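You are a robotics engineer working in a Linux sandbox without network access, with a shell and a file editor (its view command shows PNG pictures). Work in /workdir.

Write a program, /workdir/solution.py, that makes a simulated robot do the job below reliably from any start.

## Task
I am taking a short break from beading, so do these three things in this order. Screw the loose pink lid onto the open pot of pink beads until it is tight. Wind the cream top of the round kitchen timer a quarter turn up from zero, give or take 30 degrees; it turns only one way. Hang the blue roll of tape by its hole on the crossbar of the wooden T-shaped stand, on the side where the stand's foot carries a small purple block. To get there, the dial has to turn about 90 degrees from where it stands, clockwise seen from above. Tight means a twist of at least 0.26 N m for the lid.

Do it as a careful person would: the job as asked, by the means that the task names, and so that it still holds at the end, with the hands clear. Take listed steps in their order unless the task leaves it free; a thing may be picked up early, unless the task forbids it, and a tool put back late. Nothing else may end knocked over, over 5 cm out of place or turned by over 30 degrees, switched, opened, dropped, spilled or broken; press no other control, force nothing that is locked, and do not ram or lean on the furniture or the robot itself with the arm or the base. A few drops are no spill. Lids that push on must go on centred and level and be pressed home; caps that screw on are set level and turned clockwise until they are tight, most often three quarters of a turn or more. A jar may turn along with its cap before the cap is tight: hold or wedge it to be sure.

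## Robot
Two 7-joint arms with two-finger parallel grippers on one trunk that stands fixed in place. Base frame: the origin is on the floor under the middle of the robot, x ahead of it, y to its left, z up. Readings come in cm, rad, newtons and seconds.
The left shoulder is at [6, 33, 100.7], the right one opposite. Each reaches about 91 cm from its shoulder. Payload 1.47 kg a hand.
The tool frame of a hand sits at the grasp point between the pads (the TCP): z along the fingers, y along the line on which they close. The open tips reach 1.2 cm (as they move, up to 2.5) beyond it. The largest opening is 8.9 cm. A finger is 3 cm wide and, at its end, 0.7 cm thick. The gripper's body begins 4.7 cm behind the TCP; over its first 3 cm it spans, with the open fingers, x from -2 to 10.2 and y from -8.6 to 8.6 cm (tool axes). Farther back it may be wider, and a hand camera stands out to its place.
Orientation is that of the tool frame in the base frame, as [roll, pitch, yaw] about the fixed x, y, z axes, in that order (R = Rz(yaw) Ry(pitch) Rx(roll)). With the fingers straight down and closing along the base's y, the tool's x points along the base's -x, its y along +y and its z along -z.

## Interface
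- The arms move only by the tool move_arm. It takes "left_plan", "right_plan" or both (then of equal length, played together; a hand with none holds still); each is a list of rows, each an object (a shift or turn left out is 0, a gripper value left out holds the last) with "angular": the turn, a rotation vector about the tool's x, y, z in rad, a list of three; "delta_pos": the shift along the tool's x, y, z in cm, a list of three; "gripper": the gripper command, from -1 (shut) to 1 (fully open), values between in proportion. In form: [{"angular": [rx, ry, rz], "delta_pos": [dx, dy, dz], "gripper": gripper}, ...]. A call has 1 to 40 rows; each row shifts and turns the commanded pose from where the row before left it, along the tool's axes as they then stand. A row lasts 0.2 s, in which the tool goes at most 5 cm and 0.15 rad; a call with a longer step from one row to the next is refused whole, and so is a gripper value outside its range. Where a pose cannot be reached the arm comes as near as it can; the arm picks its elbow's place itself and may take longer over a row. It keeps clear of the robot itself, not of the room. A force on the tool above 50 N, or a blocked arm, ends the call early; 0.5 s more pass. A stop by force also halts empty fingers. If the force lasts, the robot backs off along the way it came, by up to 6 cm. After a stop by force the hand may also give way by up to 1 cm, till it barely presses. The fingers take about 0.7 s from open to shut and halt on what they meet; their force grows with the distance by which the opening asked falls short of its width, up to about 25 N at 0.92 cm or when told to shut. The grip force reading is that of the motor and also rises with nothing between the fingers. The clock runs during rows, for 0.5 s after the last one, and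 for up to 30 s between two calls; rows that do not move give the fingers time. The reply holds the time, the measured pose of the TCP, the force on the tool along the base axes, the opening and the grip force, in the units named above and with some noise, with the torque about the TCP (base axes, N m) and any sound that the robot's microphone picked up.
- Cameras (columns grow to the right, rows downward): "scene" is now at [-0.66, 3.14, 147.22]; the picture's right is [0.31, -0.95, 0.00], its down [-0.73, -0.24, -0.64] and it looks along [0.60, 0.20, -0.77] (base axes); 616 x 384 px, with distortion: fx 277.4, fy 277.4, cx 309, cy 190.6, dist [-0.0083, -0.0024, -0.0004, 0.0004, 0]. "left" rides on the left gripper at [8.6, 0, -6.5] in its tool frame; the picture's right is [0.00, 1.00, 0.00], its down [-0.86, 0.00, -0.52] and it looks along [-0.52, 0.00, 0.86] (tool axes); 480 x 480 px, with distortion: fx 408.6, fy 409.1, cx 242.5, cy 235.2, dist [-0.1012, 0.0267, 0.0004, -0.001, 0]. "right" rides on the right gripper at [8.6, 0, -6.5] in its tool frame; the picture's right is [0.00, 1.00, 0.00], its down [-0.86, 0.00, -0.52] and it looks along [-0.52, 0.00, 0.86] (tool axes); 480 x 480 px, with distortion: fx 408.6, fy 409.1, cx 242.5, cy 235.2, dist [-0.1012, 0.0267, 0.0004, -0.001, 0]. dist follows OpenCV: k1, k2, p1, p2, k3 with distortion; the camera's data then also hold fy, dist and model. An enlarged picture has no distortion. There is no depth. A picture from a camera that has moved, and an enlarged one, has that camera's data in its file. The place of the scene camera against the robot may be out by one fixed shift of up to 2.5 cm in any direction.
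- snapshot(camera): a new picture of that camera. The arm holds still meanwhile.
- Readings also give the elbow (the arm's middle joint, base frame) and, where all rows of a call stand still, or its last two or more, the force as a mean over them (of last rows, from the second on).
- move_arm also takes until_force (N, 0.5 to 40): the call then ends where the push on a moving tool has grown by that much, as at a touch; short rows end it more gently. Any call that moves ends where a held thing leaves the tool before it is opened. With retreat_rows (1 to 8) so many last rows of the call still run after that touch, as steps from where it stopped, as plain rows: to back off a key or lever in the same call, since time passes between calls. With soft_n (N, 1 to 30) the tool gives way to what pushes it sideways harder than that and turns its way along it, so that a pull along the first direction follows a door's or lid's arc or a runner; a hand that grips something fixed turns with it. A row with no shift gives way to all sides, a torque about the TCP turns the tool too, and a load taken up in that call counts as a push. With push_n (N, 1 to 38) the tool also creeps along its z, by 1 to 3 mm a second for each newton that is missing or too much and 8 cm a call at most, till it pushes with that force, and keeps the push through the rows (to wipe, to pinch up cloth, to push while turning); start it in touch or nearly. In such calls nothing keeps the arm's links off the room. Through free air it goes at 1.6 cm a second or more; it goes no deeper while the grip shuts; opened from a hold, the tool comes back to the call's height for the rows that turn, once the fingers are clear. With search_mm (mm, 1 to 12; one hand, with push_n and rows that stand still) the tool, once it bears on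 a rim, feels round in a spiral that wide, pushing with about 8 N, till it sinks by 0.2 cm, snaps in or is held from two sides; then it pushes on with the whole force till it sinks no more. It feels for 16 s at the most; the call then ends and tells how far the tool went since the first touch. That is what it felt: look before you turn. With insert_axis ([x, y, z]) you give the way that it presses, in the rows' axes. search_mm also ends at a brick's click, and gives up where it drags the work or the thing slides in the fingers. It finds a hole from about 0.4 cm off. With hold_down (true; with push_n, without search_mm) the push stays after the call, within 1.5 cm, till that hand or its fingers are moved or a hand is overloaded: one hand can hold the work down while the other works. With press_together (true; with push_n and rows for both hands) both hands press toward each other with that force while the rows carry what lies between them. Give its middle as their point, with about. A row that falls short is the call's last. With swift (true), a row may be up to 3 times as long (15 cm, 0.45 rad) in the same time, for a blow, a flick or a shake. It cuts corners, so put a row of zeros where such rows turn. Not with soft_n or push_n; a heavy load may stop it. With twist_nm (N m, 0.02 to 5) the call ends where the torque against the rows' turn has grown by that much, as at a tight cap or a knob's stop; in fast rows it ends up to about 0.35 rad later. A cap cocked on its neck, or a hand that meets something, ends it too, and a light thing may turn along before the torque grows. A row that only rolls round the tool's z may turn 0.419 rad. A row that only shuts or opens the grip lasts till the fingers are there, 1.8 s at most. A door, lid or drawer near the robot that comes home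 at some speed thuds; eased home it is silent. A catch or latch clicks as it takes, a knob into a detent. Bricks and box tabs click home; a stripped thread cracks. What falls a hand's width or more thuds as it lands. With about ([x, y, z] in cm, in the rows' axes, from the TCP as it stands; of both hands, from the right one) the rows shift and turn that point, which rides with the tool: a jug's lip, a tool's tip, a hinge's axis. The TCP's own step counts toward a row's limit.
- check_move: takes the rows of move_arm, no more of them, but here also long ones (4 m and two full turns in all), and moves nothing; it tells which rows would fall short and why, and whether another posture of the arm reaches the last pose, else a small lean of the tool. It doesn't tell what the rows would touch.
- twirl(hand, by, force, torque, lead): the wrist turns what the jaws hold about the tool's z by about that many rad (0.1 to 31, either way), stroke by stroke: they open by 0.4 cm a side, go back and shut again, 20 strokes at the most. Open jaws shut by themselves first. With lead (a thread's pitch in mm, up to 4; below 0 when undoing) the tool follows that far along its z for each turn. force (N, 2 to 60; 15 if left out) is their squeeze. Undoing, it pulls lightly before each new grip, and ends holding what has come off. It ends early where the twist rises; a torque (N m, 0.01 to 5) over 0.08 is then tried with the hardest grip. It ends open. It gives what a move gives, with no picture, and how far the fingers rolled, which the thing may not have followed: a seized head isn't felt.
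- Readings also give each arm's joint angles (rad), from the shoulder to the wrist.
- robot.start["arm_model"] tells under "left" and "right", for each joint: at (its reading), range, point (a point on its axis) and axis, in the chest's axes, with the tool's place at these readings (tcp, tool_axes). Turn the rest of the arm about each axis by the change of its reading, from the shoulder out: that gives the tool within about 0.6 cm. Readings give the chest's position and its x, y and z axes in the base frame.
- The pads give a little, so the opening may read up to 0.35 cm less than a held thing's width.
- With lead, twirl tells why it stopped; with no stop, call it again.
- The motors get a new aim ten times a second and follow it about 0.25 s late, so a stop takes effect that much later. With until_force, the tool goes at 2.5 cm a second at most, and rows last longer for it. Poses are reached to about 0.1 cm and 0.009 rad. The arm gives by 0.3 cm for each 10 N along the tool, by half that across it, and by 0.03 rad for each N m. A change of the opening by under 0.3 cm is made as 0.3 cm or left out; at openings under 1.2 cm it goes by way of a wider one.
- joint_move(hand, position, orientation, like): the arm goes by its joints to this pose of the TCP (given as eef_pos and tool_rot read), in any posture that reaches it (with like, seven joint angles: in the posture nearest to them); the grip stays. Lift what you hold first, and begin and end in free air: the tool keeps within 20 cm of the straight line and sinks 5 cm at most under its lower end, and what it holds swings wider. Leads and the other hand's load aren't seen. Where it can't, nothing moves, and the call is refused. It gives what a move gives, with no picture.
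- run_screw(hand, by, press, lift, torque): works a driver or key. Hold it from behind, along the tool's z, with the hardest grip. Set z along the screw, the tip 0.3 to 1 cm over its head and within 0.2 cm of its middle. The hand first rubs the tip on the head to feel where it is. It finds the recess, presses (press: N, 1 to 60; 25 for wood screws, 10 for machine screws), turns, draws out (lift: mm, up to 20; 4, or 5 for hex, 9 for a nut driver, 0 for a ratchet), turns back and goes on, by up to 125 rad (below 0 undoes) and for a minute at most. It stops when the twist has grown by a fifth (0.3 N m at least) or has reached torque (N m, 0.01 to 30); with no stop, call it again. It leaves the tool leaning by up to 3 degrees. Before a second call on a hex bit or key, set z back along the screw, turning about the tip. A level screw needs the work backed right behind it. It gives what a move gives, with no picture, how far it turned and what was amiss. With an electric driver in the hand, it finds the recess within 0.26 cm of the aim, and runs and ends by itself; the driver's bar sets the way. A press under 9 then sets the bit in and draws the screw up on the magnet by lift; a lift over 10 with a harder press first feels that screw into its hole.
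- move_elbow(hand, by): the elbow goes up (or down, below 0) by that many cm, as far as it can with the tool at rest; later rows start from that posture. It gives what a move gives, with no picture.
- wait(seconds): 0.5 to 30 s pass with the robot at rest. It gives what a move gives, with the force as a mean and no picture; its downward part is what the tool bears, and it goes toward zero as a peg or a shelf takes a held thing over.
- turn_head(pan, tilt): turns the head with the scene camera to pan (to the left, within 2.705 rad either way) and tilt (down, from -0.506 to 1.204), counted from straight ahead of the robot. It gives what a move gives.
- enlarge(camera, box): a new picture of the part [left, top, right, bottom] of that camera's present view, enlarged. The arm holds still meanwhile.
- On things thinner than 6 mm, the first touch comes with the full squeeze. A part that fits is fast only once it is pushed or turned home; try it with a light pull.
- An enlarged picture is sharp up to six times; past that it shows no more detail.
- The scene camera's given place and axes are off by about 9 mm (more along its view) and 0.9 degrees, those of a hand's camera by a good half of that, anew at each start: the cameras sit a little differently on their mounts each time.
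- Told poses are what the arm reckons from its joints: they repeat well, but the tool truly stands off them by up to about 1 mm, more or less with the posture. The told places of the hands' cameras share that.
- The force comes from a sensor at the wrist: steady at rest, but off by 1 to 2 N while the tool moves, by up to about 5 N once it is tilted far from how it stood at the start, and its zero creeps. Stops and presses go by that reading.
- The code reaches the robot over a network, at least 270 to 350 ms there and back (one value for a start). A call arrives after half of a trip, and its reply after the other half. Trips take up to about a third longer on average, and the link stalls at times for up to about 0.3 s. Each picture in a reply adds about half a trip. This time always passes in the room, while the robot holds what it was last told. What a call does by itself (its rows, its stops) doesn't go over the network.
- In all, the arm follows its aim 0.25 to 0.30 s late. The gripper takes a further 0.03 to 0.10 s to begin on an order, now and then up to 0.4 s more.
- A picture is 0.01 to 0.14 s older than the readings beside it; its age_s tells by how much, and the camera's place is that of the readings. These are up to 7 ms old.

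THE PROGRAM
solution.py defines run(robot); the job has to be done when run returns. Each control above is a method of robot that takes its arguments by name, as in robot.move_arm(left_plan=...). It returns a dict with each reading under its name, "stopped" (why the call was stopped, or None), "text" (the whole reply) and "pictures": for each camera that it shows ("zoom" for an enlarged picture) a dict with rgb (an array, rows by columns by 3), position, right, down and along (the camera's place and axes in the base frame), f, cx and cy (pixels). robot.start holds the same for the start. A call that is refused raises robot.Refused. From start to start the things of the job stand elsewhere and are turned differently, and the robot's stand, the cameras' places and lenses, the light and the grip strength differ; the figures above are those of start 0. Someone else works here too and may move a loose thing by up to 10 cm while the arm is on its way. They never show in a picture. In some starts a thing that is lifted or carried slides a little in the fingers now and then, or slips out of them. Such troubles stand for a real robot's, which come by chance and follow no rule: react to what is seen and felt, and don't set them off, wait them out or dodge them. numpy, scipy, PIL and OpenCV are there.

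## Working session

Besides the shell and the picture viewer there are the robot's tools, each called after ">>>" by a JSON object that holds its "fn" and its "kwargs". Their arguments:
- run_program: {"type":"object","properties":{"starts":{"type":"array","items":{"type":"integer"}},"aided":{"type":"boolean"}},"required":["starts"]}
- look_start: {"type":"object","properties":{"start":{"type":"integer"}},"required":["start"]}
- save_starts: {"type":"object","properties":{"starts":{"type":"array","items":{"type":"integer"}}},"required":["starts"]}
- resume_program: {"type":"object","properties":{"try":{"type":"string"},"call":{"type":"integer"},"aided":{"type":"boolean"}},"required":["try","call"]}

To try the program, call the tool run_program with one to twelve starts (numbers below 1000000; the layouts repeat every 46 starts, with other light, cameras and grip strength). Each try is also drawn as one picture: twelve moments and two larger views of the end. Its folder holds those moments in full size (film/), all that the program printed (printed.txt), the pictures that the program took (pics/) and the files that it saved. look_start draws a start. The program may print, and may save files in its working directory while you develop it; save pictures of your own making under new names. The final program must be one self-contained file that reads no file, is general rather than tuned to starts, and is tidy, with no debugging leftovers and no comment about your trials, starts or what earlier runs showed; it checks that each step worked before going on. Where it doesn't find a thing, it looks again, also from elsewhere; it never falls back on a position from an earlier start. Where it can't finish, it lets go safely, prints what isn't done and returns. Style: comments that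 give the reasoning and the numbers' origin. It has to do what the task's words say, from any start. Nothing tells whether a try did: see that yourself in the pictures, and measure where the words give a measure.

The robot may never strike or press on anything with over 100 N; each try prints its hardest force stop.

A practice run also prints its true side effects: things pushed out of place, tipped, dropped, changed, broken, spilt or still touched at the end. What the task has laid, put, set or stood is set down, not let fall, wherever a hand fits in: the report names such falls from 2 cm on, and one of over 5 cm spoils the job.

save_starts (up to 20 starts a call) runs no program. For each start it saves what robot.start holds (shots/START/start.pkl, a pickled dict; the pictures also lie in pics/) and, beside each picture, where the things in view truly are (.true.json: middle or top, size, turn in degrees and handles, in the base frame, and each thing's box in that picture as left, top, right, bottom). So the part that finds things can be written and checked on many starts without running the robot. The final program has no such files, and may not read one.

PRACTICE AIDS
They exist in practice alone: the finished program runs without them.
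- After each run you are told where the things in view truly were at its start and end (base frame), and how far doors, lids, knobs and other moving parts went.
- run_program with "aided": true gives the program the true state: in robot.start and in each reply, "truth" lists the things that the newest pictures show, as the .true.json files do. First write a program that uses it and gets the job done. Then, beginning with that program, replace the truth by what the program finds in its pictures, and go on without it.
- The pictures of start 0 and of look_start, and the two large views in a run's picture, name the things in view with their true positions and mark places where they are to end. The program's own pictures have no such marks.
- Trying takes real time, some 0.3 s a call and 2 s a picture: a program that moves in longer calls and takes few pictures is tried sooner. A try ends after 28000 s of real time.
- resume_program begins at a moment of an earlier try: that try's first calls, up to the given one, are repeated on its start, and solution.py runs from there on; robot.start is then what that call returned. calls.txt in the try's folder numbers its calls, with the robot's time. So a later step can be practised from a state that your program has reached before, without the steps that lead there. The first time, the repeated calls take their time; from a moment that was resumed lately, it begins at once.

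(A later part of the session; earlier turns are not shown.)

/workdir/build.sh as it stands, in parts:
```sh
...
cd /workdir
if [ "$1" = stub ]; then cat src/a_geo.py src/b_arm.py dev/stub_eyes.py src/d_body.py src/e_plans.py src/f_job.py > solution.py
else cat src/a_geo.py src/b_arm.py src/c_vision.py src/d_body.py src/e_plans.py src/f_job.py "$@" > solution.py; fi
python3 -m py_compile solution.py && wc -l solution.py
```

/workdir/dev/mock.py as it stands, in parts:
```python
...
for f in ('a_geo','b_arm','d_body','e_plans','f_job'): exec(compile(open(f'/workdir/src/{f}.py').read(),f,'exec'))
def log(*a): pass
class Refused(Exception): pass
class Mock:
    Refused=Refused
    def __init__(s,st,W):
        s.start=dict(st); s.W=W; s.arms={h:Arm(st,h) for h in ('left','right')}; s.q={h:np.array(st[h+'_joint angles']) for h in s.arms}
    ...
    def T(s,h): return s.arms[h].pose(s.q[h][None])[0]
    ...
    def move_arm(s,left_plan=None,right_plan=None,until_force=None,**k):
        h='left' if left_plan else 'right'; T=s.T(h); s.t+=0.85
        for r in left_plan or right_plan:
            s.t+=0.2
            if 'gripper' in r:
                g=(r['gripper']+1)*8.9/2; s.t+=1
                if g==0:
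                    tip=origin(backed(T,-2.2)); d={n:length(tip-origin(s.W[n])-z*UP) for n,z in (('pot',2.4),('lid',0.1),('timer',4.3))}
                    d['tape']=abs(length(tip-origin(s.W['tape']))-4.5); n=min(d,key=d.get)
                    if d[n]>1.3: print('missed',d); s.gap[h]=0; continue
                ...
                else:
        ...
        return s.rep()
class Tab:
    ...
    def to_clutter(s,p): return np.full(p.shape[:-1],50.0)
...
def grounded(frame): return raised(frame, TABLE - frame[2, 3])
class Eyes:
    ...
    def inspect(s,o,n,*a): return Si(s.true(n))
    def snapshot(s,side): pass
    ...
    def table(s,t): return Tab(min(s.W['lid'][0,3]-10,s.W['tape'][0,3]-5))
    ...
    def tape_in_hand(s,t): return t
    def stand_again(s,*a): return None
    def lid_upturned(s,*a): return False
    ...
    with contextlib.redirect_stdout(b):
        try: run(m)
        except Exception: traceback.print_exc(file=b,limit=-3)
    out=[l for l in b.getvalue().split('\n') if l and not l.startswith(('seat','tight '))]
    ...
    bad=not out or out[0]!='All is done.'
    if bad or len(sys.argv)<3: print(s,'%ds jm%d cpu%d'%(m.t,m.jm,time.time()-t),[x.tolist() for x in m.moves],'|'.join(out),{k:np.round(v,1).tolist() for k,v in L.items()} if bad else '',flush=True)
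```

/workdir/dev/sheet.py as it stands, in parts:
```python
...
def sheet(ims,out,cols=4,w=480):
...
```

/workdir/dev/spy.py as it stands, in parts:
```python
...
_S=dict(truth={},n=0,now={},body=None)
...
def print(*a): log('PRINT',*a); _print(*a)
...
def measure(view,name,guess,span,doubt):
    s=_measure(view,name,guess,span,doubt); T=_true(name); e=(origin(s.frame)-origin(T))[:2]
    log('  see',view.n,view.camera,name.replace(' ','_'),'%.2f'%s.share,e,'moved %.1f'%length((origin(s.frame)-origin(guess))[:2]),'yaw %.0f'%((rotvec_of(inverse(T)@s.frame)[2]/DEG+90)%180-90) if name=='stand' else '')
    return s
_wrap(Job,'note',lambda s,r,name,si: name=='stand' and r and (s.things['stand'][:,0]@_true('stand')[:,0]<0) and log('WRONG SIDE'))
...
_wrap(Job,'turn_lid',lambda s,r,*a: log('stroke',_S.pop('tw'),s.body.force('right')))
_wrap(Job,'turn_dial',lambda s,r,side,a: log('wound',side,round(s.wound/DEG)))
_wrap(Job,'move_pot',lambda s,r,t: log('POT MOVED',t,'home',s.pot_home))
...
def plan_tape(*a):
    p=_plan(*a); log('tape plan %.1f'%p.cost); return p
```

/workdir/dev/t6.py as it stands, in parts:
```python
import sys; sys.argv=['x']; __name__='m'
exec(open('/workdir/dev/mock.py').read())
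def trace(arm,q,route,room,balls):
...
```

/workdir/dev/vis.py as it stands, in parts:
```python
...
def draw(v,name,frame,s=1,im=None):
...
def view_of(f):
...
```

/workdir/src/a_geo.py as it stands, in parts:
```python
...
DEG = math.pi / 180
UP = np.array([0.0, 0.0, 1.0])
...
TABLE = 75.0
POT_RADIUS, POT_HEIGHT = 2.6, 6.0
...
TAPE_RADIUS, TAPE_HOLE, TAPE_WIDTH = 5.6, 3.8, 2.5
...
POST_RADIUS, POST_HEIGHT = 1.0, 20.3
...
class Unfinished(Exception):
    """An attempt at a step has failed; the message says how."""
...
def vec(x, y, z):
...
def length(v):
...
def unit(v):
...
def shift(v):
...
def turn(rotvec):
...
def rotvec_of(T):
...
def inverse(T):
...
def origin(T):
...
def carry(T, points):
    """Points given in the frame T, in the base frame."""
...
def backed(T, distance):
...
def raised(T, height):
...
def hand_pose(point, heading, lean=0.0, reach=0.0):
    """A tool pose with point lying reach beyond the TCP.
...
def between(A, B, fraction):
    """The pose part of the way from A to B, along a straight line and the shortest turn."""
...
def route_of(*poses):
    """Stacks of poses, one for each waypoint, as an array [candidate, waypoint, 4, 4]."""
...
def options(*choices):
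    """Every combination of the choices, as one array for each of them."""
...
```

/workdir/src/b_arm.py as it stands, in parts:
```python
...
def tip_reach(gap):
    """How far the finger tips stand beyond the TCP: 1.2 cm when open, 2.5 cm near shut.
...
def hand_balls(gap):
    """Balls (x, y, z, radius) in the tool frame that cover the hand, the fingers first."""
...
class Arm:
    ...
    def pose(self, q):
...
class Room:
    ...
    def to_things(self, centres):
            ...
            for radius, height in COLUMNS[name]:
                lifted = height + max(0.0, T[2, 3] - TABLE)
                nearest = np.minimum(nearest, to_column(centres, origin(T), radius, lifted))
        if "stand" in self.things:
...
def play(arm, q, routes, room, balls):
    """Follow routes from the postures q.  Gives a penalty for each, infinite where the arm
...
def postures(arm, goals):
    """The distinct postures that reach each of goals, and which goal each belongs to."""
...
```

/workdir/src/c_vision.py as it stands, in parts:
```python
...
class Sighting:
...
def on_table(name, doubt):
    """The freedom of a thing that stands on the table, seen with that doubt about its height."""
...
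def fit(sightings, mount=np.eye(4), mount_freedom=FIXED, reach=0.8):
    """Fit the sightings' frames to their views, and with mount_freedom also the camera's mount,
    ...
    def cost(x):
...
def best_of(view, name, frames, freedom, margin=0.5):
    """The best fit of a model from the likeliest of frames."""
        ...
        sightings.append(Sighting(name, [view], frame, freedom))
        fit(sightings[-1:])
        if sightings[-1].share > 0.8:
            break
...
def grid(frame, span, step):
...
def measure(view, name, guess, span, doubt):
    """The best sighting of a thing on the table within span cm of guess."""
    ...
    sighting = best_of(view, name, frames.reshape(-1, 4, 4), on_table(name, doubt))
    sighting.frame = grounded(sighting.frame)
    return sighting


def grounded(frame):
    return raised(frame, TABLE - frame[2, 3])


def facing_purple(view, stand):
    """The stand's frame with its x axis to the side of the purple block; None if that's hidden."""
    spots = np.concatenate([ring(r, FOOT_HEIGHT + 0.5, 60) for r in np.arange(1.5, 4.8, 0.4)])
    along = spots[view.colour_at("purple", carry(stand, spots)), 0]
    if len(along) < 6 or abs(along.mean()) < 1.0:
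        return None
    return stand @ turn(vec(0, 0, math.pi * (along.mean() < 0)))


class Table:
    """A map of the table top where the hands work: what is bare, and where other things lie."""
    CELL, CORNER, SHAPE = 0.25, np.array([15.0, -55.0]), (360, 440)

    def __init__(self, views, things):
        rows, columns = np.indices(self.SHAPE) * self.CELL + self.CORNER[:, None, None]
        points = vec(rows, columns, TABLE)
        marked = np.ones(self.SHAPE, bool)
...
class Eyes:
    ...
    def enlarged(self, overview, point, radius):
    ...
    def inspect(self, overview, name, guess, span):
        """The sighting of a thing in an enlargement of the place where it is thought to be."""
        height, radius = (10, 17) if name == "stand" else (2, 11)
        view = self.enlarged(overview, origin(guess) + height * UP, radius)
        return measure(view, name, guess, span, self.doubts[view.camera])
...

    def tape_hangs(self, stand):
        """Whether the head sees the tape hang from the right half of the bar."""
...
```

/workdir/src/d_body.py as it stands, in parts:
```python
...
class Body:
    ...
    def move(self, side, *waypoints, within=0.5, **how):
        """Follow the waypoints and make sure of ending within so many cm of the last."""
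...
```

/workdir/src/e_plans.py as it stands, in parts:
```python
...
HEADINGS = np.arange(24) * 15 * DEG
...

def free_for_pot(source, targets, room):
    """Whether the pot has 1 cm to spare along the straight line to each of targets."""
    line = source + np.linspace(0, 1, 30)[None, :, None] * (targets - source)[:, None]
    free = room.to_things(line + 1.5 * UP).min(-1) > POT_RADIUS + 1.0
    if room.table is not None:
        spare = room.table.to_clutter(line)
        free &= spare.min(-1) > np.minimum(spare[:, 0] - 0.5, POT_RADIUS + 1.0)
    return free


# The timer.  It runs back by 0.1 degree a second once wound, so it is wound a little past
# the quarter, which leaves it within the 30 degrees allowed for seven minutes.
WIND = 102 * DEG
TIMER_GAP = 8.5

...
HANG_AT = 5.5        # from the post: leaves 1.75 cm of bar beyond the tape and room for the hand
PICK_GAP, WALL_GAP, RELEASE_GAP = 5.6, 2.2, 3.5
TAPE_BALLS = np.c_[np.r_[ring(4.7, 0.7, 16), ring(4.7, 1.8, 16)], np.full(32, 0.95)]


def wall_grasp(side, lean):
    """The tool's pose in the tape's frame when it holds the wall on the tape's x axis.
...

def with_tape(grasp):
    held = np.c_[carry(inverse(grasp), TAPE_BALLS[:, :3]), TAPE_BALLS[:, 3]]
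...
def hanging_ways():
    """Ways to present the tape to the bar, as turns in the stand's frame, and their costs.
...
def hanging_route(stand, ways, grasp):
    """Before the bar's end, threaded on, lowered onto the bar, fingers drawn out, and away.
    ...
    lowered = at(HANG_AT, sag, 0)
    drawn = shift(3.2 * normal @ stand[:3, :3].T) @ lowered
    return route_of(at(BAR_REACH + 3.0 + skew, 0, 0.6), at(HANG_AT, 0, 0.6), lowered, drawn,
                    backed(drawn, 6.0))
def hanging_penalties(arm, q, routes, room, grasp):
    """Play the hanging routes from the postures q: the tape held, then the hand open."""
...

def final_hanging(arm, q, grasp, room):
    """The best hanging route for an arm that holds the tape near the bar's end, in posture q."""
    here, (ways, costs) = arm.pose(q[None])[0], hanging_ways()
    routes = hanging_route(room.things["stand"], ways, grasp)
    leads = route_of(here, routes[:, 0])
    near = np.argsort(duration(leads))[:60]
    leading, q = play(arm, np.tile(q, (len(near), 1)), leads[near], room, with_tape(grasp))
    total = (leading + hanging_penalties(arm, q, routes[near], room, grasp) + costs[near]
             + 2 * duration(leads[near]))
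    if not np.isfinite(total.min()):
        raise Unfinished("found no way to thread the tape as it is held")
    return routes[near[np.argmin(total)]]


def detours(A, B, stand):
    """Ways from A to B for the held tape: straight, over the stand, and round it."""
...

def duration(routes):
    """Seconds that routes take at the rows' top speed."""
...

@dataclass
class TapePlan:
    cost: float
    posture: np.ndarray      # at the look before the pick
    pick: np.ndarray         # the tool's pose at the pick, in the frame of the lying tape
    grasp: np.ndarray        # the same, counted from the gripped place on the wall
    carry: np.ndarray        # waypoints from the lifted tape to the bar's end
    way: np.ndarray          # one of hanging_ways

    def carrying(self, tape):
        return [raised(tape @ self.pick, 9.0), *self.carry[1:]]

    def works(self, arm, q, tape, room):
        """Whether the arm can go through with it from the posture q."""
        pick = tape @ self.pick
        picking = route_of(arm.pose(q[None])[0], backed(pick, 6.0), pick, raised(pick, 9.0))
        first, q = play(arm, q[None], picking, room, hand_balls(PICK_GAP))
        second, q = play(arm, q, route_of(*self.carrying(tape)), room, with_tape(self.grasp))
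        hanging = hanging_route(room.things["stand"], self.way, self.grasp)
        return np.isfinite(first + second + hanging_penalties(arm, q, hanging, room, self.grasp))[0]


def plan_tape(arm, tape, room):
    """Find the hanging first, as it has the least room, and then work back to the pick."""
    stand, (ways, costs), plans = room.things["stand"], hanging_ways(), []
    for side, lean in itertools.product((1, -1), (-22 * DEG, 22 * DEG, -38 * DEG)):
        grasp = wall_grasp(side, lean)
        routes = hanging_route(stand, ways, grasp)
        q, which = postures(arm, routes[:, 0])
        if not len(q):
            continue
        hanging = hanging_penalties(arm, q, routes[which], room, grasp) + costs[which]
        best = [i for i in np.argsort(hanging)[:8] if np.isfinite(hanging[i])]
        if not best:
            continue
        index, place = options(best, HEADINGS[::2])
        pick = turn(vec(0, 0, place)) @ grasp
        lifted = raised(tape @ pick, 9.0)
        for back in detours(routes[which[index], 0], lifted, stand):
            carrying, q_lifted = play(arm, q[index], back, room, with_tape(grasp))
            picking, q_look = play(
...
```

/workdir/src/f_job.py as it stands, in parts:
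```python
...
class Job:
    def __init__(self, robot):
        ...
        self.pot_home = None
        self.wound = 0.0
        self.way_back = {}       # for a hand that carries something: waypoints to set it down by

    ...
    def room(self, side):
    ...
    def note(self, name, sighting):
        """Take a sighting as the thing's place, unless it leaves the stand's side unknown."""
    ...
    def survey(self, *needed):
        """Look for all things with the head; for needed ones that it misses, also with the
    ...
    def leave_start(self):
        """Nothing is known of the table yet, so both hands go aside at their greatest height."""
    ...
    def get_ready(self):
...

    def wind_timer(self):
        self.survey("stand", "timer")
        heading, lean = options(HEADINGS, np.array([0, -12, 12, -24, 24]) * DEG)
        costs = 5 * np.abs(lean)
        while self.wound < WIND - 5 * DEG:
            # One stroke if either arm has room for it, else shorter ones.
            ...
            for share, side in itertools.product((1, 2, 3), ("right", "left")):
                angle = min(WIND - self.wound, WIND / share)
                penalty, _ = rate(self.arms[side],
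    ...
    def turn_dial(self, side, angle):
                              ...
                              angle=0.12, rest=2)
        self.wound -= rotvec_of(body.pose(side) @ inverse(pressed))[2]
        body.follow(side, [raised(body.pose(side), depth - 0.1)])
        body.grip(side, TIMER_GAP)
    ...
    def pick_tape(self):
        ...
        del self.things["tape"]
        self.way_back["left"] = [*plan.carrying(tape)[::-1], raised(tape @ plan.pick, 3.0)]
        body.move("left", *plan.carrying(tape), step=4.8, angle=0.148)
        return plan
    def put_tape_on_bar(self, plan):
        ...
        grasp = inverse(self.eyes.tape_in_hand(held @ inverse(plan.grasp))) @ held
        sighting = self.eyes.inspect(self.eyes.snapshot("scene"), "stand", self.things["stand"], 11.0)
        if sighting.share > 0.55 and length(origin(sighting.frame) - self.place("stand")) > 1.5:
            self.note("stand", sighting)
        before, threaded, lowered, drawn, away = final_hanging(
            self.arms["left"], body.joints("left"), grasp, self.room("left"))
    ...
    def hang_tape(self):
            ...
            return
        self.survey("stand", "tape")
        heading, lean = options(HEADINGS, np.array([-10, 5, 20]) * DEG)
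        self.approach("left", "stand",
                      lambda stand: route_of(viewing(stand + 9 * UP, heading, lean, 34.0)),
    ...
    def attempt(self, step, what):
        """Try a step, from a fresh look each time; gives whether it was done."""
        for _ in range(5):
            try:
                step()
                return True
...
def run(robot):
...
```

View /tmp/s.png

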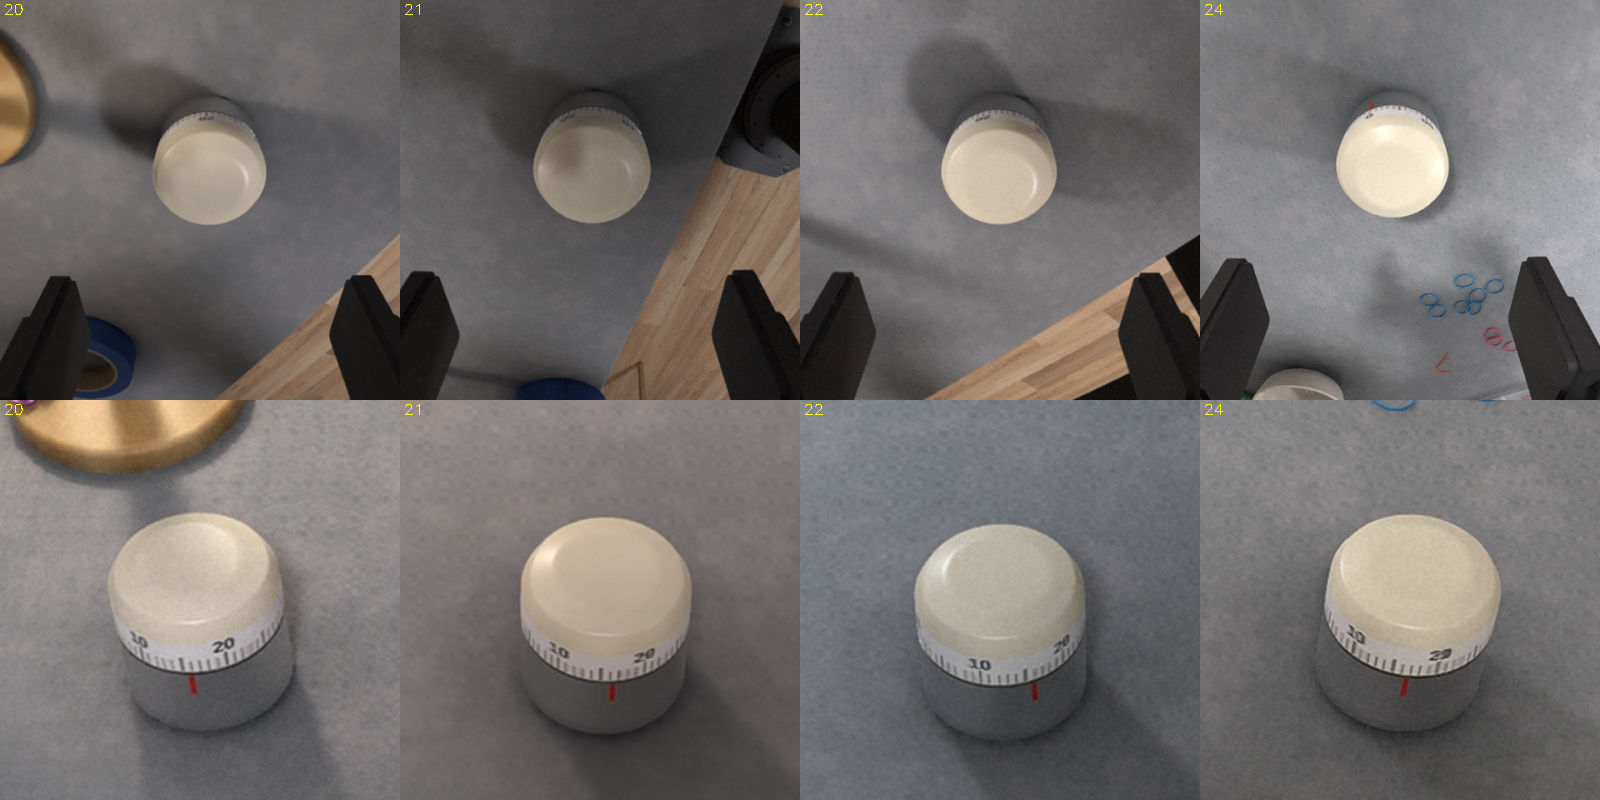

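```bash
cd /workdir && python3 - <<'E'
p='src/e_plans.py'; s=open(p).read()

s=s.replace('''def free_for_pot(source, targets, room):
    """Whether the pot has 1 cm to spare along the straight line to each of targets."""
    line = source + np.linspace(0, 1, 30)[None, :, None] * (targets - source)[:, None]
    free = room.to_things(line + 1.5 * UP).min(-1) > POT_RADIUS + 1.0
    if room.table is not None:
        spare = room.table.to_clutter(line)
        free &= spare.min(-1) > np.minimum(spare[:, 0] - 0.5, POT_RADIUS + 1.0)
    return free
''','''def track(source, targets):
    return source + np.linspace(0, 1, 30)[:, None] * (targets - source)[..., None, :]


def bare(line, radius, room):
    """Whether a thing has 1 cm to spare from clutter along the line, or as much as it has now."""
    spare = room.table.to_clutter(line)
    return spare.min(-1) > np.minimum(spare[..., 0] - 0.5, radius + 1.0)


def free_for_pot(source, targets, room):
    line = track(source, targets)
    return bare(line, POT_RADIUS, room) & (room.to_things(line + 1.5 * UP).min(-1) > POT_RADIUS + 1)
''')

s=s.replace('''def with_tape(grasp):''','''def face_grasp(side):
    """The same for a roll that stands on its rim: from outside, by its two faces."""
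    tip = vec(TAPE_HOLE - 0.2, 0, TAPE_WIDTH / 2)
    return (shift(tip) @ turn(vec(side * math.pi / 2, 0, 0))
            @ hand_pose(vec(0, 0, 0), 0, math.pi / 2, tip_reach(TAPE_WIDTH)))


def tape_grasps(tape):
    """The grasps that suit the tape as it lies, each with its cost."""
    if tape[2, 2] < math.cos(50 * DEG):
        return [(face_grasp(side), 0.0) for side in (1, -1)]
    return [(wall_grasp(side, lean), abs(lean))
            for side in (1, -1) for lean in (-22 * DEG, 22 * DEG, -38 * DEG)]


def with_tape(grasp):''')

s=s.replace('''    drawn = shift(3.2 * normal @ stand[:3, :3].T) @ lowered
''','''    way_out = ways[..., :3, np.argmin(grasp[:3, 2])]      # the tape's axis nearest the fingers'
    drawn = shift(3.2 * way_out @ stand[:3, :3].T) @ lowered
''')

a=s.index('def detours(A, B, stand):'); b=s.index('def duration(routes):')
s=s[:a]+'''def laid_flat(tape, height):
    tilt = np.arccos(np.minimum(tape[..., 2, 2], 1))
    flat = turn(unit(np.cross(tape[..., :3, 2], UP)) * tilt[..., None]) @ tape
    flat[..., :3, 3] = origin(tape) * (1, 1, 0) + (TABLE + height) * UP
    return flat


def tape_routes(before, lying, room):
    """Ways for the tape from the bar's end back to where it lies, as its frames, with costs.

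    A roll that drops from a height can land on its rim and run off the table.  So it should
    cross the table flat and low and rise beside the bar; each cm up high costs 0.15.  Where
    there is no room for that it goes straight, round the stand or over it.
    """
    stand, place = room.things["stand"], origin(lying[0])
    for part, out in ((0, 2), (0, 7), (0.4, 3), (0.7, 0)):
        spot = shift(out * stand[:3, 0]) @ laid_flat(between(before, lying, part), LOW_CARRY)
        line = np.concatenate([track(place, origin(spot)),
                               track(origin(spot)[:, None], origin(before))], 1)
        high = length((origin(before) - origin(spot))[:, :2])
        yield (route_of(before, spot, raised(lying, LOW_CARRY)),
               np.where(bare(line, TAPE_RADIUS, room), 0.15 * high, np.inf))
    lifted, top = raised(lying, 8.0), TABLE + POST_HEIGHT + 8.0
    around = shift(10 * unit((origin(between(before, lifted, 0.5)) - origin(stand)) * (1, 1, 0)))
    for via in ([between(before, lifted, 0.5)],
                [around @ between(before, lifted, part) for part in (0.35, 0.8)],
                [raised(T, top - T[..., 2, 3]) for T in (before, lifted)]):
        route = route_of(before, *via, lifted)
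        yield route, 0.15 * length(np.diff(origin(route), axis=1)).sum(-1)


'''+s[b:]

a=s.index('@dataclass\nclass TapePlan')
s=s[:a]+'''@dataclass
class TapePlan:
    cost: float
    posture: np.ndarray      # at the look before the pick
    pick: np.ndarray         # the tool's pose at the pick, in the frame of the lying tape
    grasp: np.ndarray        # the same, counted from the gripped place on the wall
    carry: np.ndarray        # waypoints from the lifted tape to the bar's end
    way: np.ndarray          # one of hanging_ways

    def carrying(self, tape):
        pick = tape @ self.pick
        return [raised(pick, self.carry[0, 2, 3] - pick[2, 3]), *self.carry[1:]]

    def works(self, arm, q, tape, room):
        """Whether the arm can go through with it from the posture q."""
        pick, carrying = tape @ self.pick, self.carrying(tape)
        picking = route_of(arm.pose(q[None])[0], backed(pick, 6.0), pick, carrying[0])
        first, q = play(arm, q[None], picking, room, hand_balls(PICK_GAP))
        second, q = play(arm, q, route_of(*carrying), room, with_tape(self.grasp))
        hanging = hanging_route(room.things["stand"], self.way, self.grasp)
        return np.isfinite(first + second + hanging_penalties(arm, q, hanging, room, self.grasp))[0]


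def plan_tape(arm, tape, room):
    """Find the hanging first, as it has the least room, and then work back to the pick."""
    (ways, costs), plans = hanging_ways(), []
    for grasp, grasp_cost in tape_grasps(tape):
        routes = hanging_route(room.things["stand"], ways, grasp)
        q, which = postures(arm, routes[:, 0])
        if not len(q):
            continue
        hanging = hanging_penalties(arm, q, routes[which], room, grasp) + costs[which]
        best = [i for i in np.argsort(hanging)[:8] if np.isfinite(hanging[i])]
        if not best:
            continue
        index, place = options(best, HEADINGS[::2])
        spin = turn(vec(0, 0, place))
        pick = tape @ spin @ grasp
        for frames, risk in tape_routes(routes[which[index], 0] @ inverse(grasp), tape @ spin, room):
            back = frames @ grasp
            carrying, q_lifted = play(arm, q[index], back, room, with_tape(grasp))
            picking, q_look = play(arm, q_lifted, route_of(back[:, -1], pick, backed(pick, 12.0)),
                                   room, hand_balls(PICK_GAP))
            total = hanging[index] + carrying + picking + risk + 0.5 * duration(back) + grasp_cost
            i = int(np.argmin(total))
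            plans.append(TapePlan(total[i], q_look[i], spin[i] @ grasp, grasp, back[i, ::-1],
                                  ways[which[index[i]]]))
    for plan in sorted(plans, key=lambda plan: plan.cost):
        if np.isfinite(plan.cost) and plan.works(arm, plan.posture, tape, room):
            return plan
    raise Unfinished("found no way to bring the tape to the bar")

'''
s=s.replace('''PICK_GAP, WALL_GAP, RELEASE_GAP = 5.6, 2.2, 3.5
''','''PICK_GAP, WALL_GAP, RELEASE_GAP = 5.6, 2.2, 3.5
LOW_CARRY = 2.5      # a roll held by its wall can tip by only 15 degrees in a fall from here
''')
open(p,'w').write(s)

p='src/b_arm.py'; s=open(p).read()
s=s.replace('''                lifted = height + max(0.0, T[2, 3] - TABLE)
''','''                lifted = height + max(0.0, T[2, 3] - TABLE) + radius * length(T[:2, 2])
''')
open(p,'w').write(s)

p='src/f_job.py'; s=open(p).read()
s=s.replace('''raised(tape @ plan.pick, 3.0)]''','''raised(tape @ plan.pick, 2.0)]''')
s=s.replace('''body.move("left", *plan.carrying(tape), step=4.8, angle=0.148)''','''body.move("left", *plan.carrying(tape), step=2.5)''')
open(p,'w').write(s)

p='dev/mock.py'; s=open(p).read()
s=s.replace("def log(*a): pass","""def log(*a): pass
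_pt=plan_tape; INFO=[]
def plan_tape(arm,tape,room):
    t=time.time(); p=_pt(arm,tape,room); fr=p.carry@inverse(p.grasp); c=carry(fr,np.array([[0,0,1.25]]))[:,0]
    INFO.append('cost %.1f lift %.1f n%d high %.0f t%.0f'%(p.cost,fr[0,2,3]-tape[2,3],len(fr),length(np.diff(c[:,:2],axis=0))[int(fr[0,2,3]<78):].sum(),time.time()-t)); return p""")
s=s.replace("'|'.join(out),","'|'.join(out),INFO,").replace("m=Mock(","INFO.clear(); m=Mock(")
s=s.replace("        try: run(m)\n","""        try:
            if os.environ.get('TAPE'):
                j=Job(m); j.leave_start(); j.get_ready(); j.lid_on=True; j.things.pop('lid'); j.wound=WIND; j.wound_at=1e3
                if os.environ['TAPE']=='edge': W['tape']=W['tape']@shift([0,0,5.6])@turn([0,0,s*1.0])@turn([0,math.pi/2,0])@shift([0,0,-1.25])
                j.hang_tape(); print('All is done.')
            else: run(m)
""")
s=s.replace("d['tape']=abs(length(tip-origin(s.W['tape']))-4.5)","d['tape']=abs(length(tip-origin(s.W['tape']))-4.4)")
open(p,'w').write(s)
E
(TAPE=flat timeout 550 python3 dev/mock.py "range(0,20,2)" > /tmp/m0 & TAPE=flat timeout 550 python3 dev/mock.py "range(1,20,2)" > /tmp/m1; wait); sort -n /tmp/m0 /tmp/m1 | cut -c1-220
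```

```text
0 47s jm12 cpu5 [] Traceback (most recent call last):|  File "/workdir/dev/mock.py", line 10, in plan_tape|    t=time.time(); p=_pt(arm,tape,room); fr=p.carry@inverse(p.grasp); c=carry(fr,np.array([[0,0,1.25]]))[:,0]|   
1 44s jm11 cpu7 [] Traceback (most recent call last):|  File "/workdir/dev/mock.py", line 10, in plan_tape|    t=time.time(); p=_pt(arm,tape,room); fr=p.carry@inverse(p.grasp); c=carry(fr,np.array([[0,0,1.25]]))[:,0]|   
2 45s jm11 cpu5 [] Traceback (most recent call last):|  File "/workdir/dev/mock.py", line 10, in plan_tape|    t=time.time(); p=_pt(arm,tape,room); fr=p.carry@inverse(p.grasp); c=carry(fr,np.array([[0,0,1.25]]))[:,0]|   
3 47s jm12 cpu5 [] Traceback (most recent call last):|  File "/workdir/dev/mock.py", line 10, in plan_tape|    t=time.time(); p=_pt(arm,tape,room); fr=p.carry@inverse(p.grasp); c=carry(fr,np.array([[0,0,1.25]]))[:,0]|   
4 47s jm12 cpu6 [] Traceback (most recent call last):|  File "/workdir/dev/mock.py", line 10, in plan_tape|    t=time.time(); p=_pt(arm,tape,room); fr=p.carry@inverse(p.grasp); c=carry(fr,np.array([[0,0,1.25]]))[:,0]|   
5 43s jm10 cpu5 [] Traceback (most recent call last):|  File "/workdir/dev/mock.py", line 10, in plan_tape|    t=time.time(); p=_pt(arm,tape,room); fr=p.carry@inverse(p.grasp); c=carry(fr,np.array([[0,0,1.25]]))[:,0]|   
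6 41s jm9 cpu6 [] Traceback (most recent call last):|  File "/workdir/dev/mock.py", line 10, in plan_tape|    t=time.time(); p=_pt(arm,tape,room); fr=p.carry@inverse(p.grasp); c=carry(fr,np.array([[0,0,1.25]]))[:,0]|    
7 45s jm11 cpu5 [] Traceback (most recent call last):|  File "/workdir/dev/mock.py", line 10, in plan_tape|    t=time.time(); p=_pt(arm,tape,room); fr=p.carry@inverse(p.grasp); c=carry(fr,np.array([[0,0,1.25]]))[:,0]|   
8 43s jm10 cpu6 [] Traceback (most recent call last):|  File "/workdir/dev/mock.py", line 10, in plan_tape|    t=time.time(); p=_pt(arm,tape,room); fr=p.carry@inverse(p.grasp); c=carry(fr,np.array([[0,0,1.25]]))[:,0]|   
9 43s jm10 cpu6 [] Traceback (most recent call last):|  File "/workdir/dev/mock.py", line 10, in plan_tape|    t=time.time(); p=_pt(arm,tape,room); fr=p.carry@inverse(p.grasp); c=carry(fr,np.array([[0,0,1.25]]))[:,0]|   
10 45s jm11 cpu5 [] Traceback (most recent call last):|  File "/workdir/dev/mock.py", line 10, in plan_tape|    t=time.time(); p=_pt(arm,tape,room); fr=p.carry@inverse(p.grasp); c=carry(fr,np.array([[0,0,1.25]]))[:,0]|  
11 42s jm10 cpu5 [] Traceback (most recent call last):|  File "/workdir/dev/mock.py", line 10, in plan_tape|    t=time.time(); p=_pt(arm,tape,room); fr=p.carry@inverse(p.grasp); c=carry(fr,np.array([[0,0,1.25]]))[:,0]|  
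12 45s jm11 cpu6 [] Traceback (most recent call last):|  File "/workdir/dev/mock.py", line 10, in plan_tape|    t=time.time(); p=_pt(arm,tape,room); fr=p.carry@inverse(p.grasp); c=carry(fr,np.array([[0,0,1.25]]))[:,0]|  
13 45s jm11 cpu5 [] Traceback (most recent call last):|  File "/workdir/dev/mock.py", line 10, in plan_tape|    t=time.time(); p=_pt(arm,tape,room); fr=p.carry@inverse(p.grasp); c=carry(fr,np.array([[0,0,1.25]]))[:,0]|  
14 43s jm10 cpu6 [] Traceback (most recent call last):|  File "/workdir/dev/mock.py", line 10, in plan_tape|    t=time.time(); p=_pt(arm,tape,room); fr=p.carry@inverse(p.grasp); c=carry(fr,np.array([[0,0,1.25]]))[:,0]|  
15 44s jm11 cpu5 [] Traceback (most recent call last):|  File "/workdir/dev/mock.py", line 10, in plan_tape|    t=time.time(); p=_pt(arm,tape,room); fr=p.carry@inverse(p.grasp); c=carry(fr,np.array([[0,0,1.25]]))[:,0]|  
16 47s jm12 cpu4 [] Traceback (most recent call last):|  File "/workdir/dev/mock.py", line 10, in plan_tape|    t=time.time(); p=_pt(arm,tape,room); fr=p.carry@inverse(p.grasp); c=carry(fr,np.array([[0,0,1.25]]))[:,0]|  
17 50s jm13 cpu5 [] Traceback (most recent call last):|  File "/workdir/dev/mock.py", line 10, in plan_tape|    t=time.time(); p=_pt(arm,tape,room); fr=p.carry@inverse(p.grasp); c=carry(fr,np.array([[0,0,1.25]]))[:,0]|  
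18 44s jm10 cpu4 [] Traceback (most recent call last):|  File "/workdir/dev/mock.py", line 10, in plan_tape|    t=time.time(); p=_pt(arm,tape,room); fr=p.carry@inverse(p.grasp); c=carry(fr,np.array([[0,0,1.25]]))[:,0]|  
19 44s jm10 cpu6 [] Traceback (most recent call last):|  File "/workdir/dev/mock.py", line 10, in plan_tape|    t=time.time(); p=_pt(arm,tape,room); fr=p.carry@inverse(p.grasp); c=carry(fr,np.array([[0,0,1.25]]))[:,0]|  
```

```bash
cd /workdir && python3 - <<'E'
p='src/e_plans.py'; s=open(p).read()
s=s.replace('''    return source + np.linspace(0, 1, 30)[:, None] * (targets - source)[..., None, :]
''','''    return np.linspace(*np.broadcast_arrays(source, targets), 30, axis=-2)
''')
s=s.replace('''        line = np.concatenate([track(place, origin(spot)),
                               track(origin(spot)[:, None], origin(before))], 1)
''','''        line = np.concatenate([track(place, origin(spot)), track(origin(spot), origin(before))], 1)
''')
open(p,'w').write(s)
E
TAPE=flat python3 dev/mock.py "[0]" | cut -c1-600 && (TAPE=flat timeout 550 python3 dev/mock.py "range(2,20,2)" > /tmp/m0 & TAPE=flat timeout 550 python3 dev/mock.py "range(1,20,2)" > /tmp/m1; wait); sort -n /tmp/m0 /tmp/m1 | cut -c1-120 | sed 's/\[\] All is done.//'
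```

```text
0 80s jm18 cpu17 [] All is done. ['cost 9.6 lift 2.5 n3 high 6 t12'] 
1 70s jm14 cpu23  ['cost 8.1 lift 2.5 n3 high 11 t17'] 
2 70s jm14 cpu20  ['cost 7.6 lift 2.5 n3 high 8 t16'] 
3 77s jm16 cpu16  ['cost 23.4 lift 8.0 n4 high 38 t11'] 
4 78s jm17 cpu25  ['cost 10.1 lift 2.5 n3 high 6 t18'] 
5 69s jm13 cpu26  ['cost 9.0 lift 8.0 n3 high 15 t19'] 
6 72s jm15 cpu26  ['cost 8.5 lift 2.5 n3 high 13 t19'] 
7 74s jm15 cpu16  ['cost 18.7 lift 2.5 n3 high 21 t9'] 
8 76s jm15 cpu21  ['cost 10.7 lift 2.5 n3 high 6 t14'] 
9 69s jm13 cpu24  ['cost 7.4 lift 2.5 n3 high 9 t19'] 
10 71s jm14 cpu12  ['cost 15.5 lift 2.5 n3 high 19 t7'] 
11 72s jm15 cpu22  ['cost 8.2 lift 2.5 n3 high 11 t16'] 
12 77s jm15 cpu11  ['cost 22.2 lift 8.0 n4 high 46 t5'] 
13 78s jm16 cpu11  ['cost 20.6 lift 8.0 n4 high 35 t6'] 
14 71s jm14 cpu19  ['cost 9.2 lift 2.5 n3 high 6 t14'] 
15 74s jm15 cpu21  ['cost 9.2 lift 2.5 n3 high 6 t16'] 
16 79s jm18 cpu12  ['cost 13.9 lift 8.0 n4 high 36 t9'] 
17 76s jm16 cpu21  ['cost 8.4 lift 8.0 n3 high 12 t16'] 
18 74s jm15 cpu18  ['cost 7.8 lift 2.5 n3 high 8 t15'] 
19 73s jm15 cpu24  ['cost 7.7 lift 2.5 n3 high 9 t19'] 
```

```bash
cd /workdir && python3 - <<'E'
p='src/e_plans.py'; s=open(p).read()
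a=s.index('def plan_tape(')
s=s[:a]+'''def plan_tape(arm, tape, room):
    """Find the hanging first, as it has the least room, and then work back to the pick."""
    (ways, way_costs), least, plan = hanging_ways(), np.inf, None
    for grasp, grasp_cost in tape_grasps(tape):
        routes = hanging_route(room.things["stand"], ways, grasp)
        q, which = postures(arm, routes[:, 0])
        if not len(q):
            continue
        hanging = hanging_penalties(arm, q, routes[which], room, grasp) + way_costs[which]
        index, place = options(np.argsort(hanging)[:8], HEADINGS[::2])
        before, lying = routes[which[index], 0] @ inverse(grasp), tape @ turn(vec(0, 0, place))
        for frames, risk in tape_routes(before, lying, room):
            costs = grasp_cost + hanging[index] + risk + 0.5 * duration(frames @ grasp)
            hopeful = np.flatnonzero(costs < least)
            if not len(hopeful):
                continue
            start, back, pick = index[hopeful], frames[hopeful] @ grasp, lying[hopeful] @ grasp
            carrying, q_lifted = play(arm, q[start], back, room, with_tape(grasp))
            picking, q_look = play(arm, q_lifted, route_of(back[:, -1], pick, backed(pick, 12.0)),
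                                   room, hand_balls(PICK_GAP))
            costs = costs[hopeful] + carrying + picking
            i = int(np.argmin(costs))
            found = TapePlan(q_look[i], inverse(tape) @ pick[i], grasp, back[i, ::-1],
                             ways[which[start[i]]])
            if costs[i] < least and found.works(arm, found.posture, tape, room):
                least, plan = costs[i], found
    if plan is None:
        raise Unfinished("found no way to bring the tape to the bar")
    return plan

'''
s=s.replace("class TapePlan:\n    cost: float\n","class TapePlan:\n")
open(p,'w').write(s)
p='dev/mock.py'; s=open(p).read()
s=s.replace("'cost %.1f lift","'lift").replace("%(p.cost,","%(")
open(p,'w').write(s)
p='dev/spy.py'; s=open(p).read()
s=s.replace("log('tape plan %.1f'%p.cost)","log('tape plan',origin(p.carry@inverse(p.grasp)).round().tolist())")
open(p,'w').write(s)
E
(TAPE=flat timeout 550 python3 dev/mock.py "range(0,20,2)" > /tmp/m0 & TAPE=edge timeout 550 python3 dev/mock.py "range(0,20,1)" > /tmp/m1; wait); cat /tmp/m0 /tmp/m1 | cut -c1-200 | sed 's/\[\] All is done.//'
```

```text
0 80s jm18 cpu12  ['lift 2.5 n3 high 6 t7'] 
2 70s jm14 cpu13  ['lift 2.5 n3 high 8 t8'] 
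4 78s jm17 cpu13  ['lift 2.5 n3 high 6 t8'] 
6 72s jm15 cpu14  ['lift 2.5 n3 high 13 t8'] 
8 76s jm15 cpu13  ['lift 2.5 n3 high 6 t8'] 
10 71s jm14 cpu10  ['lift 2.5 n3 high 19 t6'] 
12 77s jm15 cpu10  ['lift 8.0 n4 high 46 t4'] 
14 71s jm14 cpu16  ['lift 2.5 n3 high 6 t11'] 
16 79s jm18 cpu11  ['lift 8.0 n4 high 36 t6'] 
18 74s jm15 cpu10  ['lift 2.5 n3 high 8 t6'] 
0 77s jm17 cpu9  ['lift 8.0 n4 high 38 t4'] 
1 73s jm16 cpu9  ['lift 8.0 n3 high 25 t3'] 
2 69s jm14 cpu8  ['lift 8.0 n3 high 15 t4'] 
3 75s jm15 cpu7  ['lift 8.0 n4 high 37 t3'] 
4 74s jm15 cpu9  ['lift 8.0 n3 high 26 t4'] 
5 72s jm15 cpu8  ['lift 8.0 n3 high 15 t4'] 
6 69s jm14 cpu8  ['lift 8.0 n3 high 18 t3'] 
7 73s jm14 cpu7  ['lift 8.0 n4 high 30 t2'] 
8 70s jm13 cpu9  ['lift 8.0 n4 high 43 t4'] 
9 74s jm16 cpu8  ['lift 8.0 n3 high 17 t3'] 
10 74s jm15 cpu7  ['lift 8.0 n4 high 37 t2'] 
11 72s jm14 cpu8  ['lift 8.0 n3 high 17 t4'] 
12 78s jm16 cpu7  ['lift 8.0 n4 high 45 t2'] 
13 75s jm15 cpu8  ['lift 8.0 n4 high 43 t3'] 
14 76s jm16 cpu9  ['lift 8.0 n3 high 16 t4'] 
15 72s jm15 cpu9  ['lift 8.0 n3 high 28 t3'] 
16 77s jm16 cpu8  ['lift 8.0 n4 high 24 t4'] 
17 77s jm17 cpu8  ['lift 8.0 n3 high 14 t3'] 
18 72s jm15 cpu7  ['lift 8.0 n3 high 18 t3'] 
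19 73s jm15 cpu8  ['lift 8.0 n3 high 18 t3'] 
```

```bash
cd /workdir && python3 - <<'E'
p='src/c_vision.py'; s=open(p).read()
s=s.replace('''        fit(sightings[-1:])
''','''        fit(sightings[-1:], reach=max(0.8, 1.5 * margin))
''')
s=s.replace('''    sighting.frame = grounded(sighting.frame)
    return sighting

''','''    sighting.frame = grounded(sighting.frame)
    if name == "tape" and sighting.share < 0.62:
        fallen = measure_fallen(view, guess)
        if fallen.share > sighting.share + 0.15:
            return fallen
    return sighting


def measure_fallen(view, guess):
    """The best sighting of a roll of tape that leans on something or stands on its rim."""
    if guess[2, 2] < math.cos(5 * DEG):
        frames = grid(guess, 2.4, 0.6)
    else:
        tilt, heading = options(np.array([10, 25, 60, 75, 90]) * DEG, np.arange(0, 360, 20) * DEG)
        poses = raised(turn(vec(0, 0, heading)) @ turn(vec(0, tilt, 0)), TAPE_RADIUS * np.sin(tilt))
        frames = grid(grounded(shift(origin(guess))), 7.2, 1.2)[:, None] @ poses
    sighting = best_of(view, "tape", frames.reshape(-1, 4, 4), (2, 2, 2, 0.3, 0.3, 0), margin=0.9)
    # Its distance is the least sure, so it is slid along the line of sight onto the table.
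    frame, eye = sighting.frame, origin(view.pose)
    height = TABLE + TAPE_RADIUS * length(frame[:2, 2]) - TAPE_WIDTH * min(frame[2, 2], 0)
    frame[:3, 3] = eye + (origin(frame) - eye) * (eye[2] - height) / (eye[2] - frame[2, 3])
    return sighting

''')
s=s.replace('''        height, radius = (10, 17) if name == "stand" else (2, 11)
''','''        height, radius = {"stand": (10, 17), "tape": (3, 14)}.get(name, (2, 11))
''')
s=s.replace('''    def tape_hangs(self, stand):''','''    def stand_moved(self, stand):
        """A quick look, for while something is held: a new sighting only if the old one fails."""
        view = self.enlarged(self.snapshot("scene"), origin(stand) + 10 * UP, 20)
        unmoved = Sighting("stand", [view], stand, on_table("stand", 0.3))
        fit([unmoved])
        if unmoved.share > self.ENOUGH and length(origin(unmoved.frame) - origin(stand)) < 1.5:
            return None
        sighting = measure(view, "stand", stand, 11.0, 0.3)
        return sighting if sighting.share > 0.55 else None

    def tape_hangs(self, stand):''')
open(p,'w').write(s)

p='src/e_plans.py'; s=open(p).read()
s=s.replace('''def final_hanging(arm, q, grasp, room):
    """The best hanging route for an arm that holds the tape near the bar's end, in posture q."""
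    here, (ways, costs) = arm.pose(q[None])[0], hanging_ways()
    routes = hanging_route(room.things["stand"], ways, grasp)
    leads = route_of(here, routes[:, 0])
    near = np.argsort(duration(leads))[:60]
    leading, q = play(arm, np.tile(q, (len(near), 1)), leads[near], room, with_tape(grasp))
    total = (leading + hanging_penalties(arm, q, routes[near], room, grasp) + costs[near]
             + 2 * duration(leads[near]))
    if not np.isfinite(total.min()):
        raise Unfinished("found no way to thread the tape as it is held")
    return routes[near[np.argmin(total)]]
''','''def final_hanging(arm, q, grasp, room):
    """The hanging route for an arm that holds the tape near the bar's end, in posture q: the
    nearest one, which is the planned one unless something has shifted, or else the best of 60."""
    ways, costs = hanging_ways()
    routes = hanging_route(room.things["stand"], ways, grasp)
    leads = route_of(arm.pose(q[None])[0], routes[:, 0])
    for count in (1, 60):
        near = np.argsort(duration(leads))[:count]
        leading, q_before = play(arm, np.tile(q, (count, 1)), leads[near], room, with_tape(grasp))
        total = (leading + hanging_penalties(arm, q_before, routes[near], room, grasp)
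                 + costs[near] + 2 * duration(leads[near]))
        if np.isfinite(total.min()):
            return routes[near[np.argmin(total)]]
    raise Unfinished("found no way to thread the tape as it is held")
''')
s=s.replace('''# The timer.  It runs back by 0.1 degree a second once wound, so it is wound a little past
# the quarter, which leaves it within the 30 degrees allowed for seven minutes.
WIND = 102 * DEG
''','''# The timer.  Its scale has 60 minutes, so it runs back by 0.1 degree a second.  It is wound a
# little past the quarter, to stand near it when the tape hangs.
RUN_BACK = 0.1 * DEG
WIND = 102 * DEG
''')
open(p,'w').write(s)

p='src/f_job.py'; s=open(p).read()
s=s.replace('''        self.wound = 0.0
''','''        self.rings_at = 0.0      # the time at which the timer will have run down
''')
s=s.replace('''    def wind_timer(self):
''','''    def dial(self):
        return max(self.rings_at - self.body.state["time_s"], 0) * RUN_BACK

    def wind_timer(self):
''')
s=s.replace("while self.wound < WIND - 5 * DEG:","while self.dial() < WIND - 6 * DEG:")
s=s.replace("angle = min(WIND - self.wound, WIND / share)","angle = min(WIND - self.dial(), WIND / share)")
s=s.replace('''        self.wound -= rotvec_of(body.pose(side) @ inverse(pressed))[2]
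''','''        wound = self.dial() - rotvec_of(body.pose(side) @ inverse(pressed))[2]
        self.rings_at = body.state["time_s"] + wound / RUN_BACK
''')
s=s.replace('''        sighting = self.eyes.inspect(self.eyes.snapshot("scene"), "stand", self.things["stand"], 11.0)
        if sighting.share > 0.55 and length(origin(sighting.frame) - self.place("stand")) > 1.5:
            self.note("stand", sighting)
''','''        sighting = self.eyes.stand_moved(self.things["stand"])
        if sighting:
            self.note("stand", sighting)
''')
s=s.replace('''            return
        self.survey("stand", "tape")
''','''            return
        if self.dial() < 82 * DEG:       # after failed tries; this one may take another 10 degrees
            self.wind_timer()
        self.survey("stand", "tape")
''')
s=s.replace("for _ in range(5):\n            try:\n                step()","for _ in range(8):\n            try:\n                step()")
open(p,'w').write(s)
p='dev/spy.py'; s=open(p).read()
s=s.replace("round(s.wound/DEG)","round(s.dial()/DEG)")
s=s.replace("e=(origin(s.frame)-origin(T))[:2]","e=(origin(s.frame)-origin(T))[:2]\n    if name=='tape' and s.frame[2,2]<0.9999 and s.share>0.3: t=_S['truth'].get('masking tape',{}); log('FALLEN %.2f'%s.share,carry(s.frame,1.25*UP[None])[0]-t.get('centre',0),'tilt %.0f'%(np.arccos(s.frame[2,2])/DEG),t.get('tilt'))\n    if s.share<0.2 and view.camera=='scene': return s")
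open(p,'w').write(s)
p='dev/mock.py'; s=open(p).read()
s=s.replace("stand_again","stand_moved").replace("j.wound=WIND; j.wound_at=1e3","j.rings_at=1020")
open(p,'w').write(s)
E
cat > dev/v8.py <<'E'
exec(open('/workdir/dev/vis.py').read())
ims=[]
for f in sys.argv[1:]:
    v,d=view_of(f); t=d['truth']['masking tape']; t0=time.time()
    mid=origin(v.pose)+v.pose[:3,:3]@np.r_[(v.size/2-v.centre)/v.focal,1]; ray=mid-origin(v.pose); g=origin(v.pose)+ray*(77-v.pose[2,3])/ray[2]
    s=measure(v,'tape',grounded(shift(g)),3.6,0.3)
    print(f,'%.2f'%s.share,carry(s.frame,1.25*UP[None])[0]-t['centre'],np.arccos(s.frame[2,2])/DEG,t['tilt'],'%.1fs'%(time.time()-t0))
    ims.append((draw(v,'tape',s.frame),'%.2f'%s.share))
sheet(ims,'/tmp/s.png',4,400)
E
python3 dev/v8.py runs/025_start15/p{246,247,248,249,250}_scene.pkl runs/025_start15/p27{4,7}_right.pkl runs/028_start29/p242_scene.pkl
```

```text
runs/025_start15/p246_scene.pkl 0.72 [0.42 0.44 0.  ] 90.20852273754039 90 0.9s
runs/025_start15/p247_scene.pkl 0.82 [0.43 0.45 0.  ] 89.76939131469827 90 0.8s
runs/025_start15/p248_scene.pkl 0.72 [0.42 0.43 0.  ] 89.78488132618413 90 0.9s
runs/025_start15/p249_scene.pkl 0.80 [0.42 0.44 0.  ] 89.77692414615606 90 0.9s
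runs/025_start15/p250_scene.pkl 0.09 [-29.42 -60.59  -4.35] 0.0 90 0.9s
runs/025_start15/p274_right.pkl 0.96 [0.18 1.41 0.  ] 89.89154553248143 90 0.8s
runs/025_start15/p277_right.pkl 0.94 [0.2  1.51 0.  ] 89.8595898081472 90 0.8s
runs/028_start29/p242_scene.pkl 0.08 [53.44 -0.82 70.45] 0.0 180 0.9s
```

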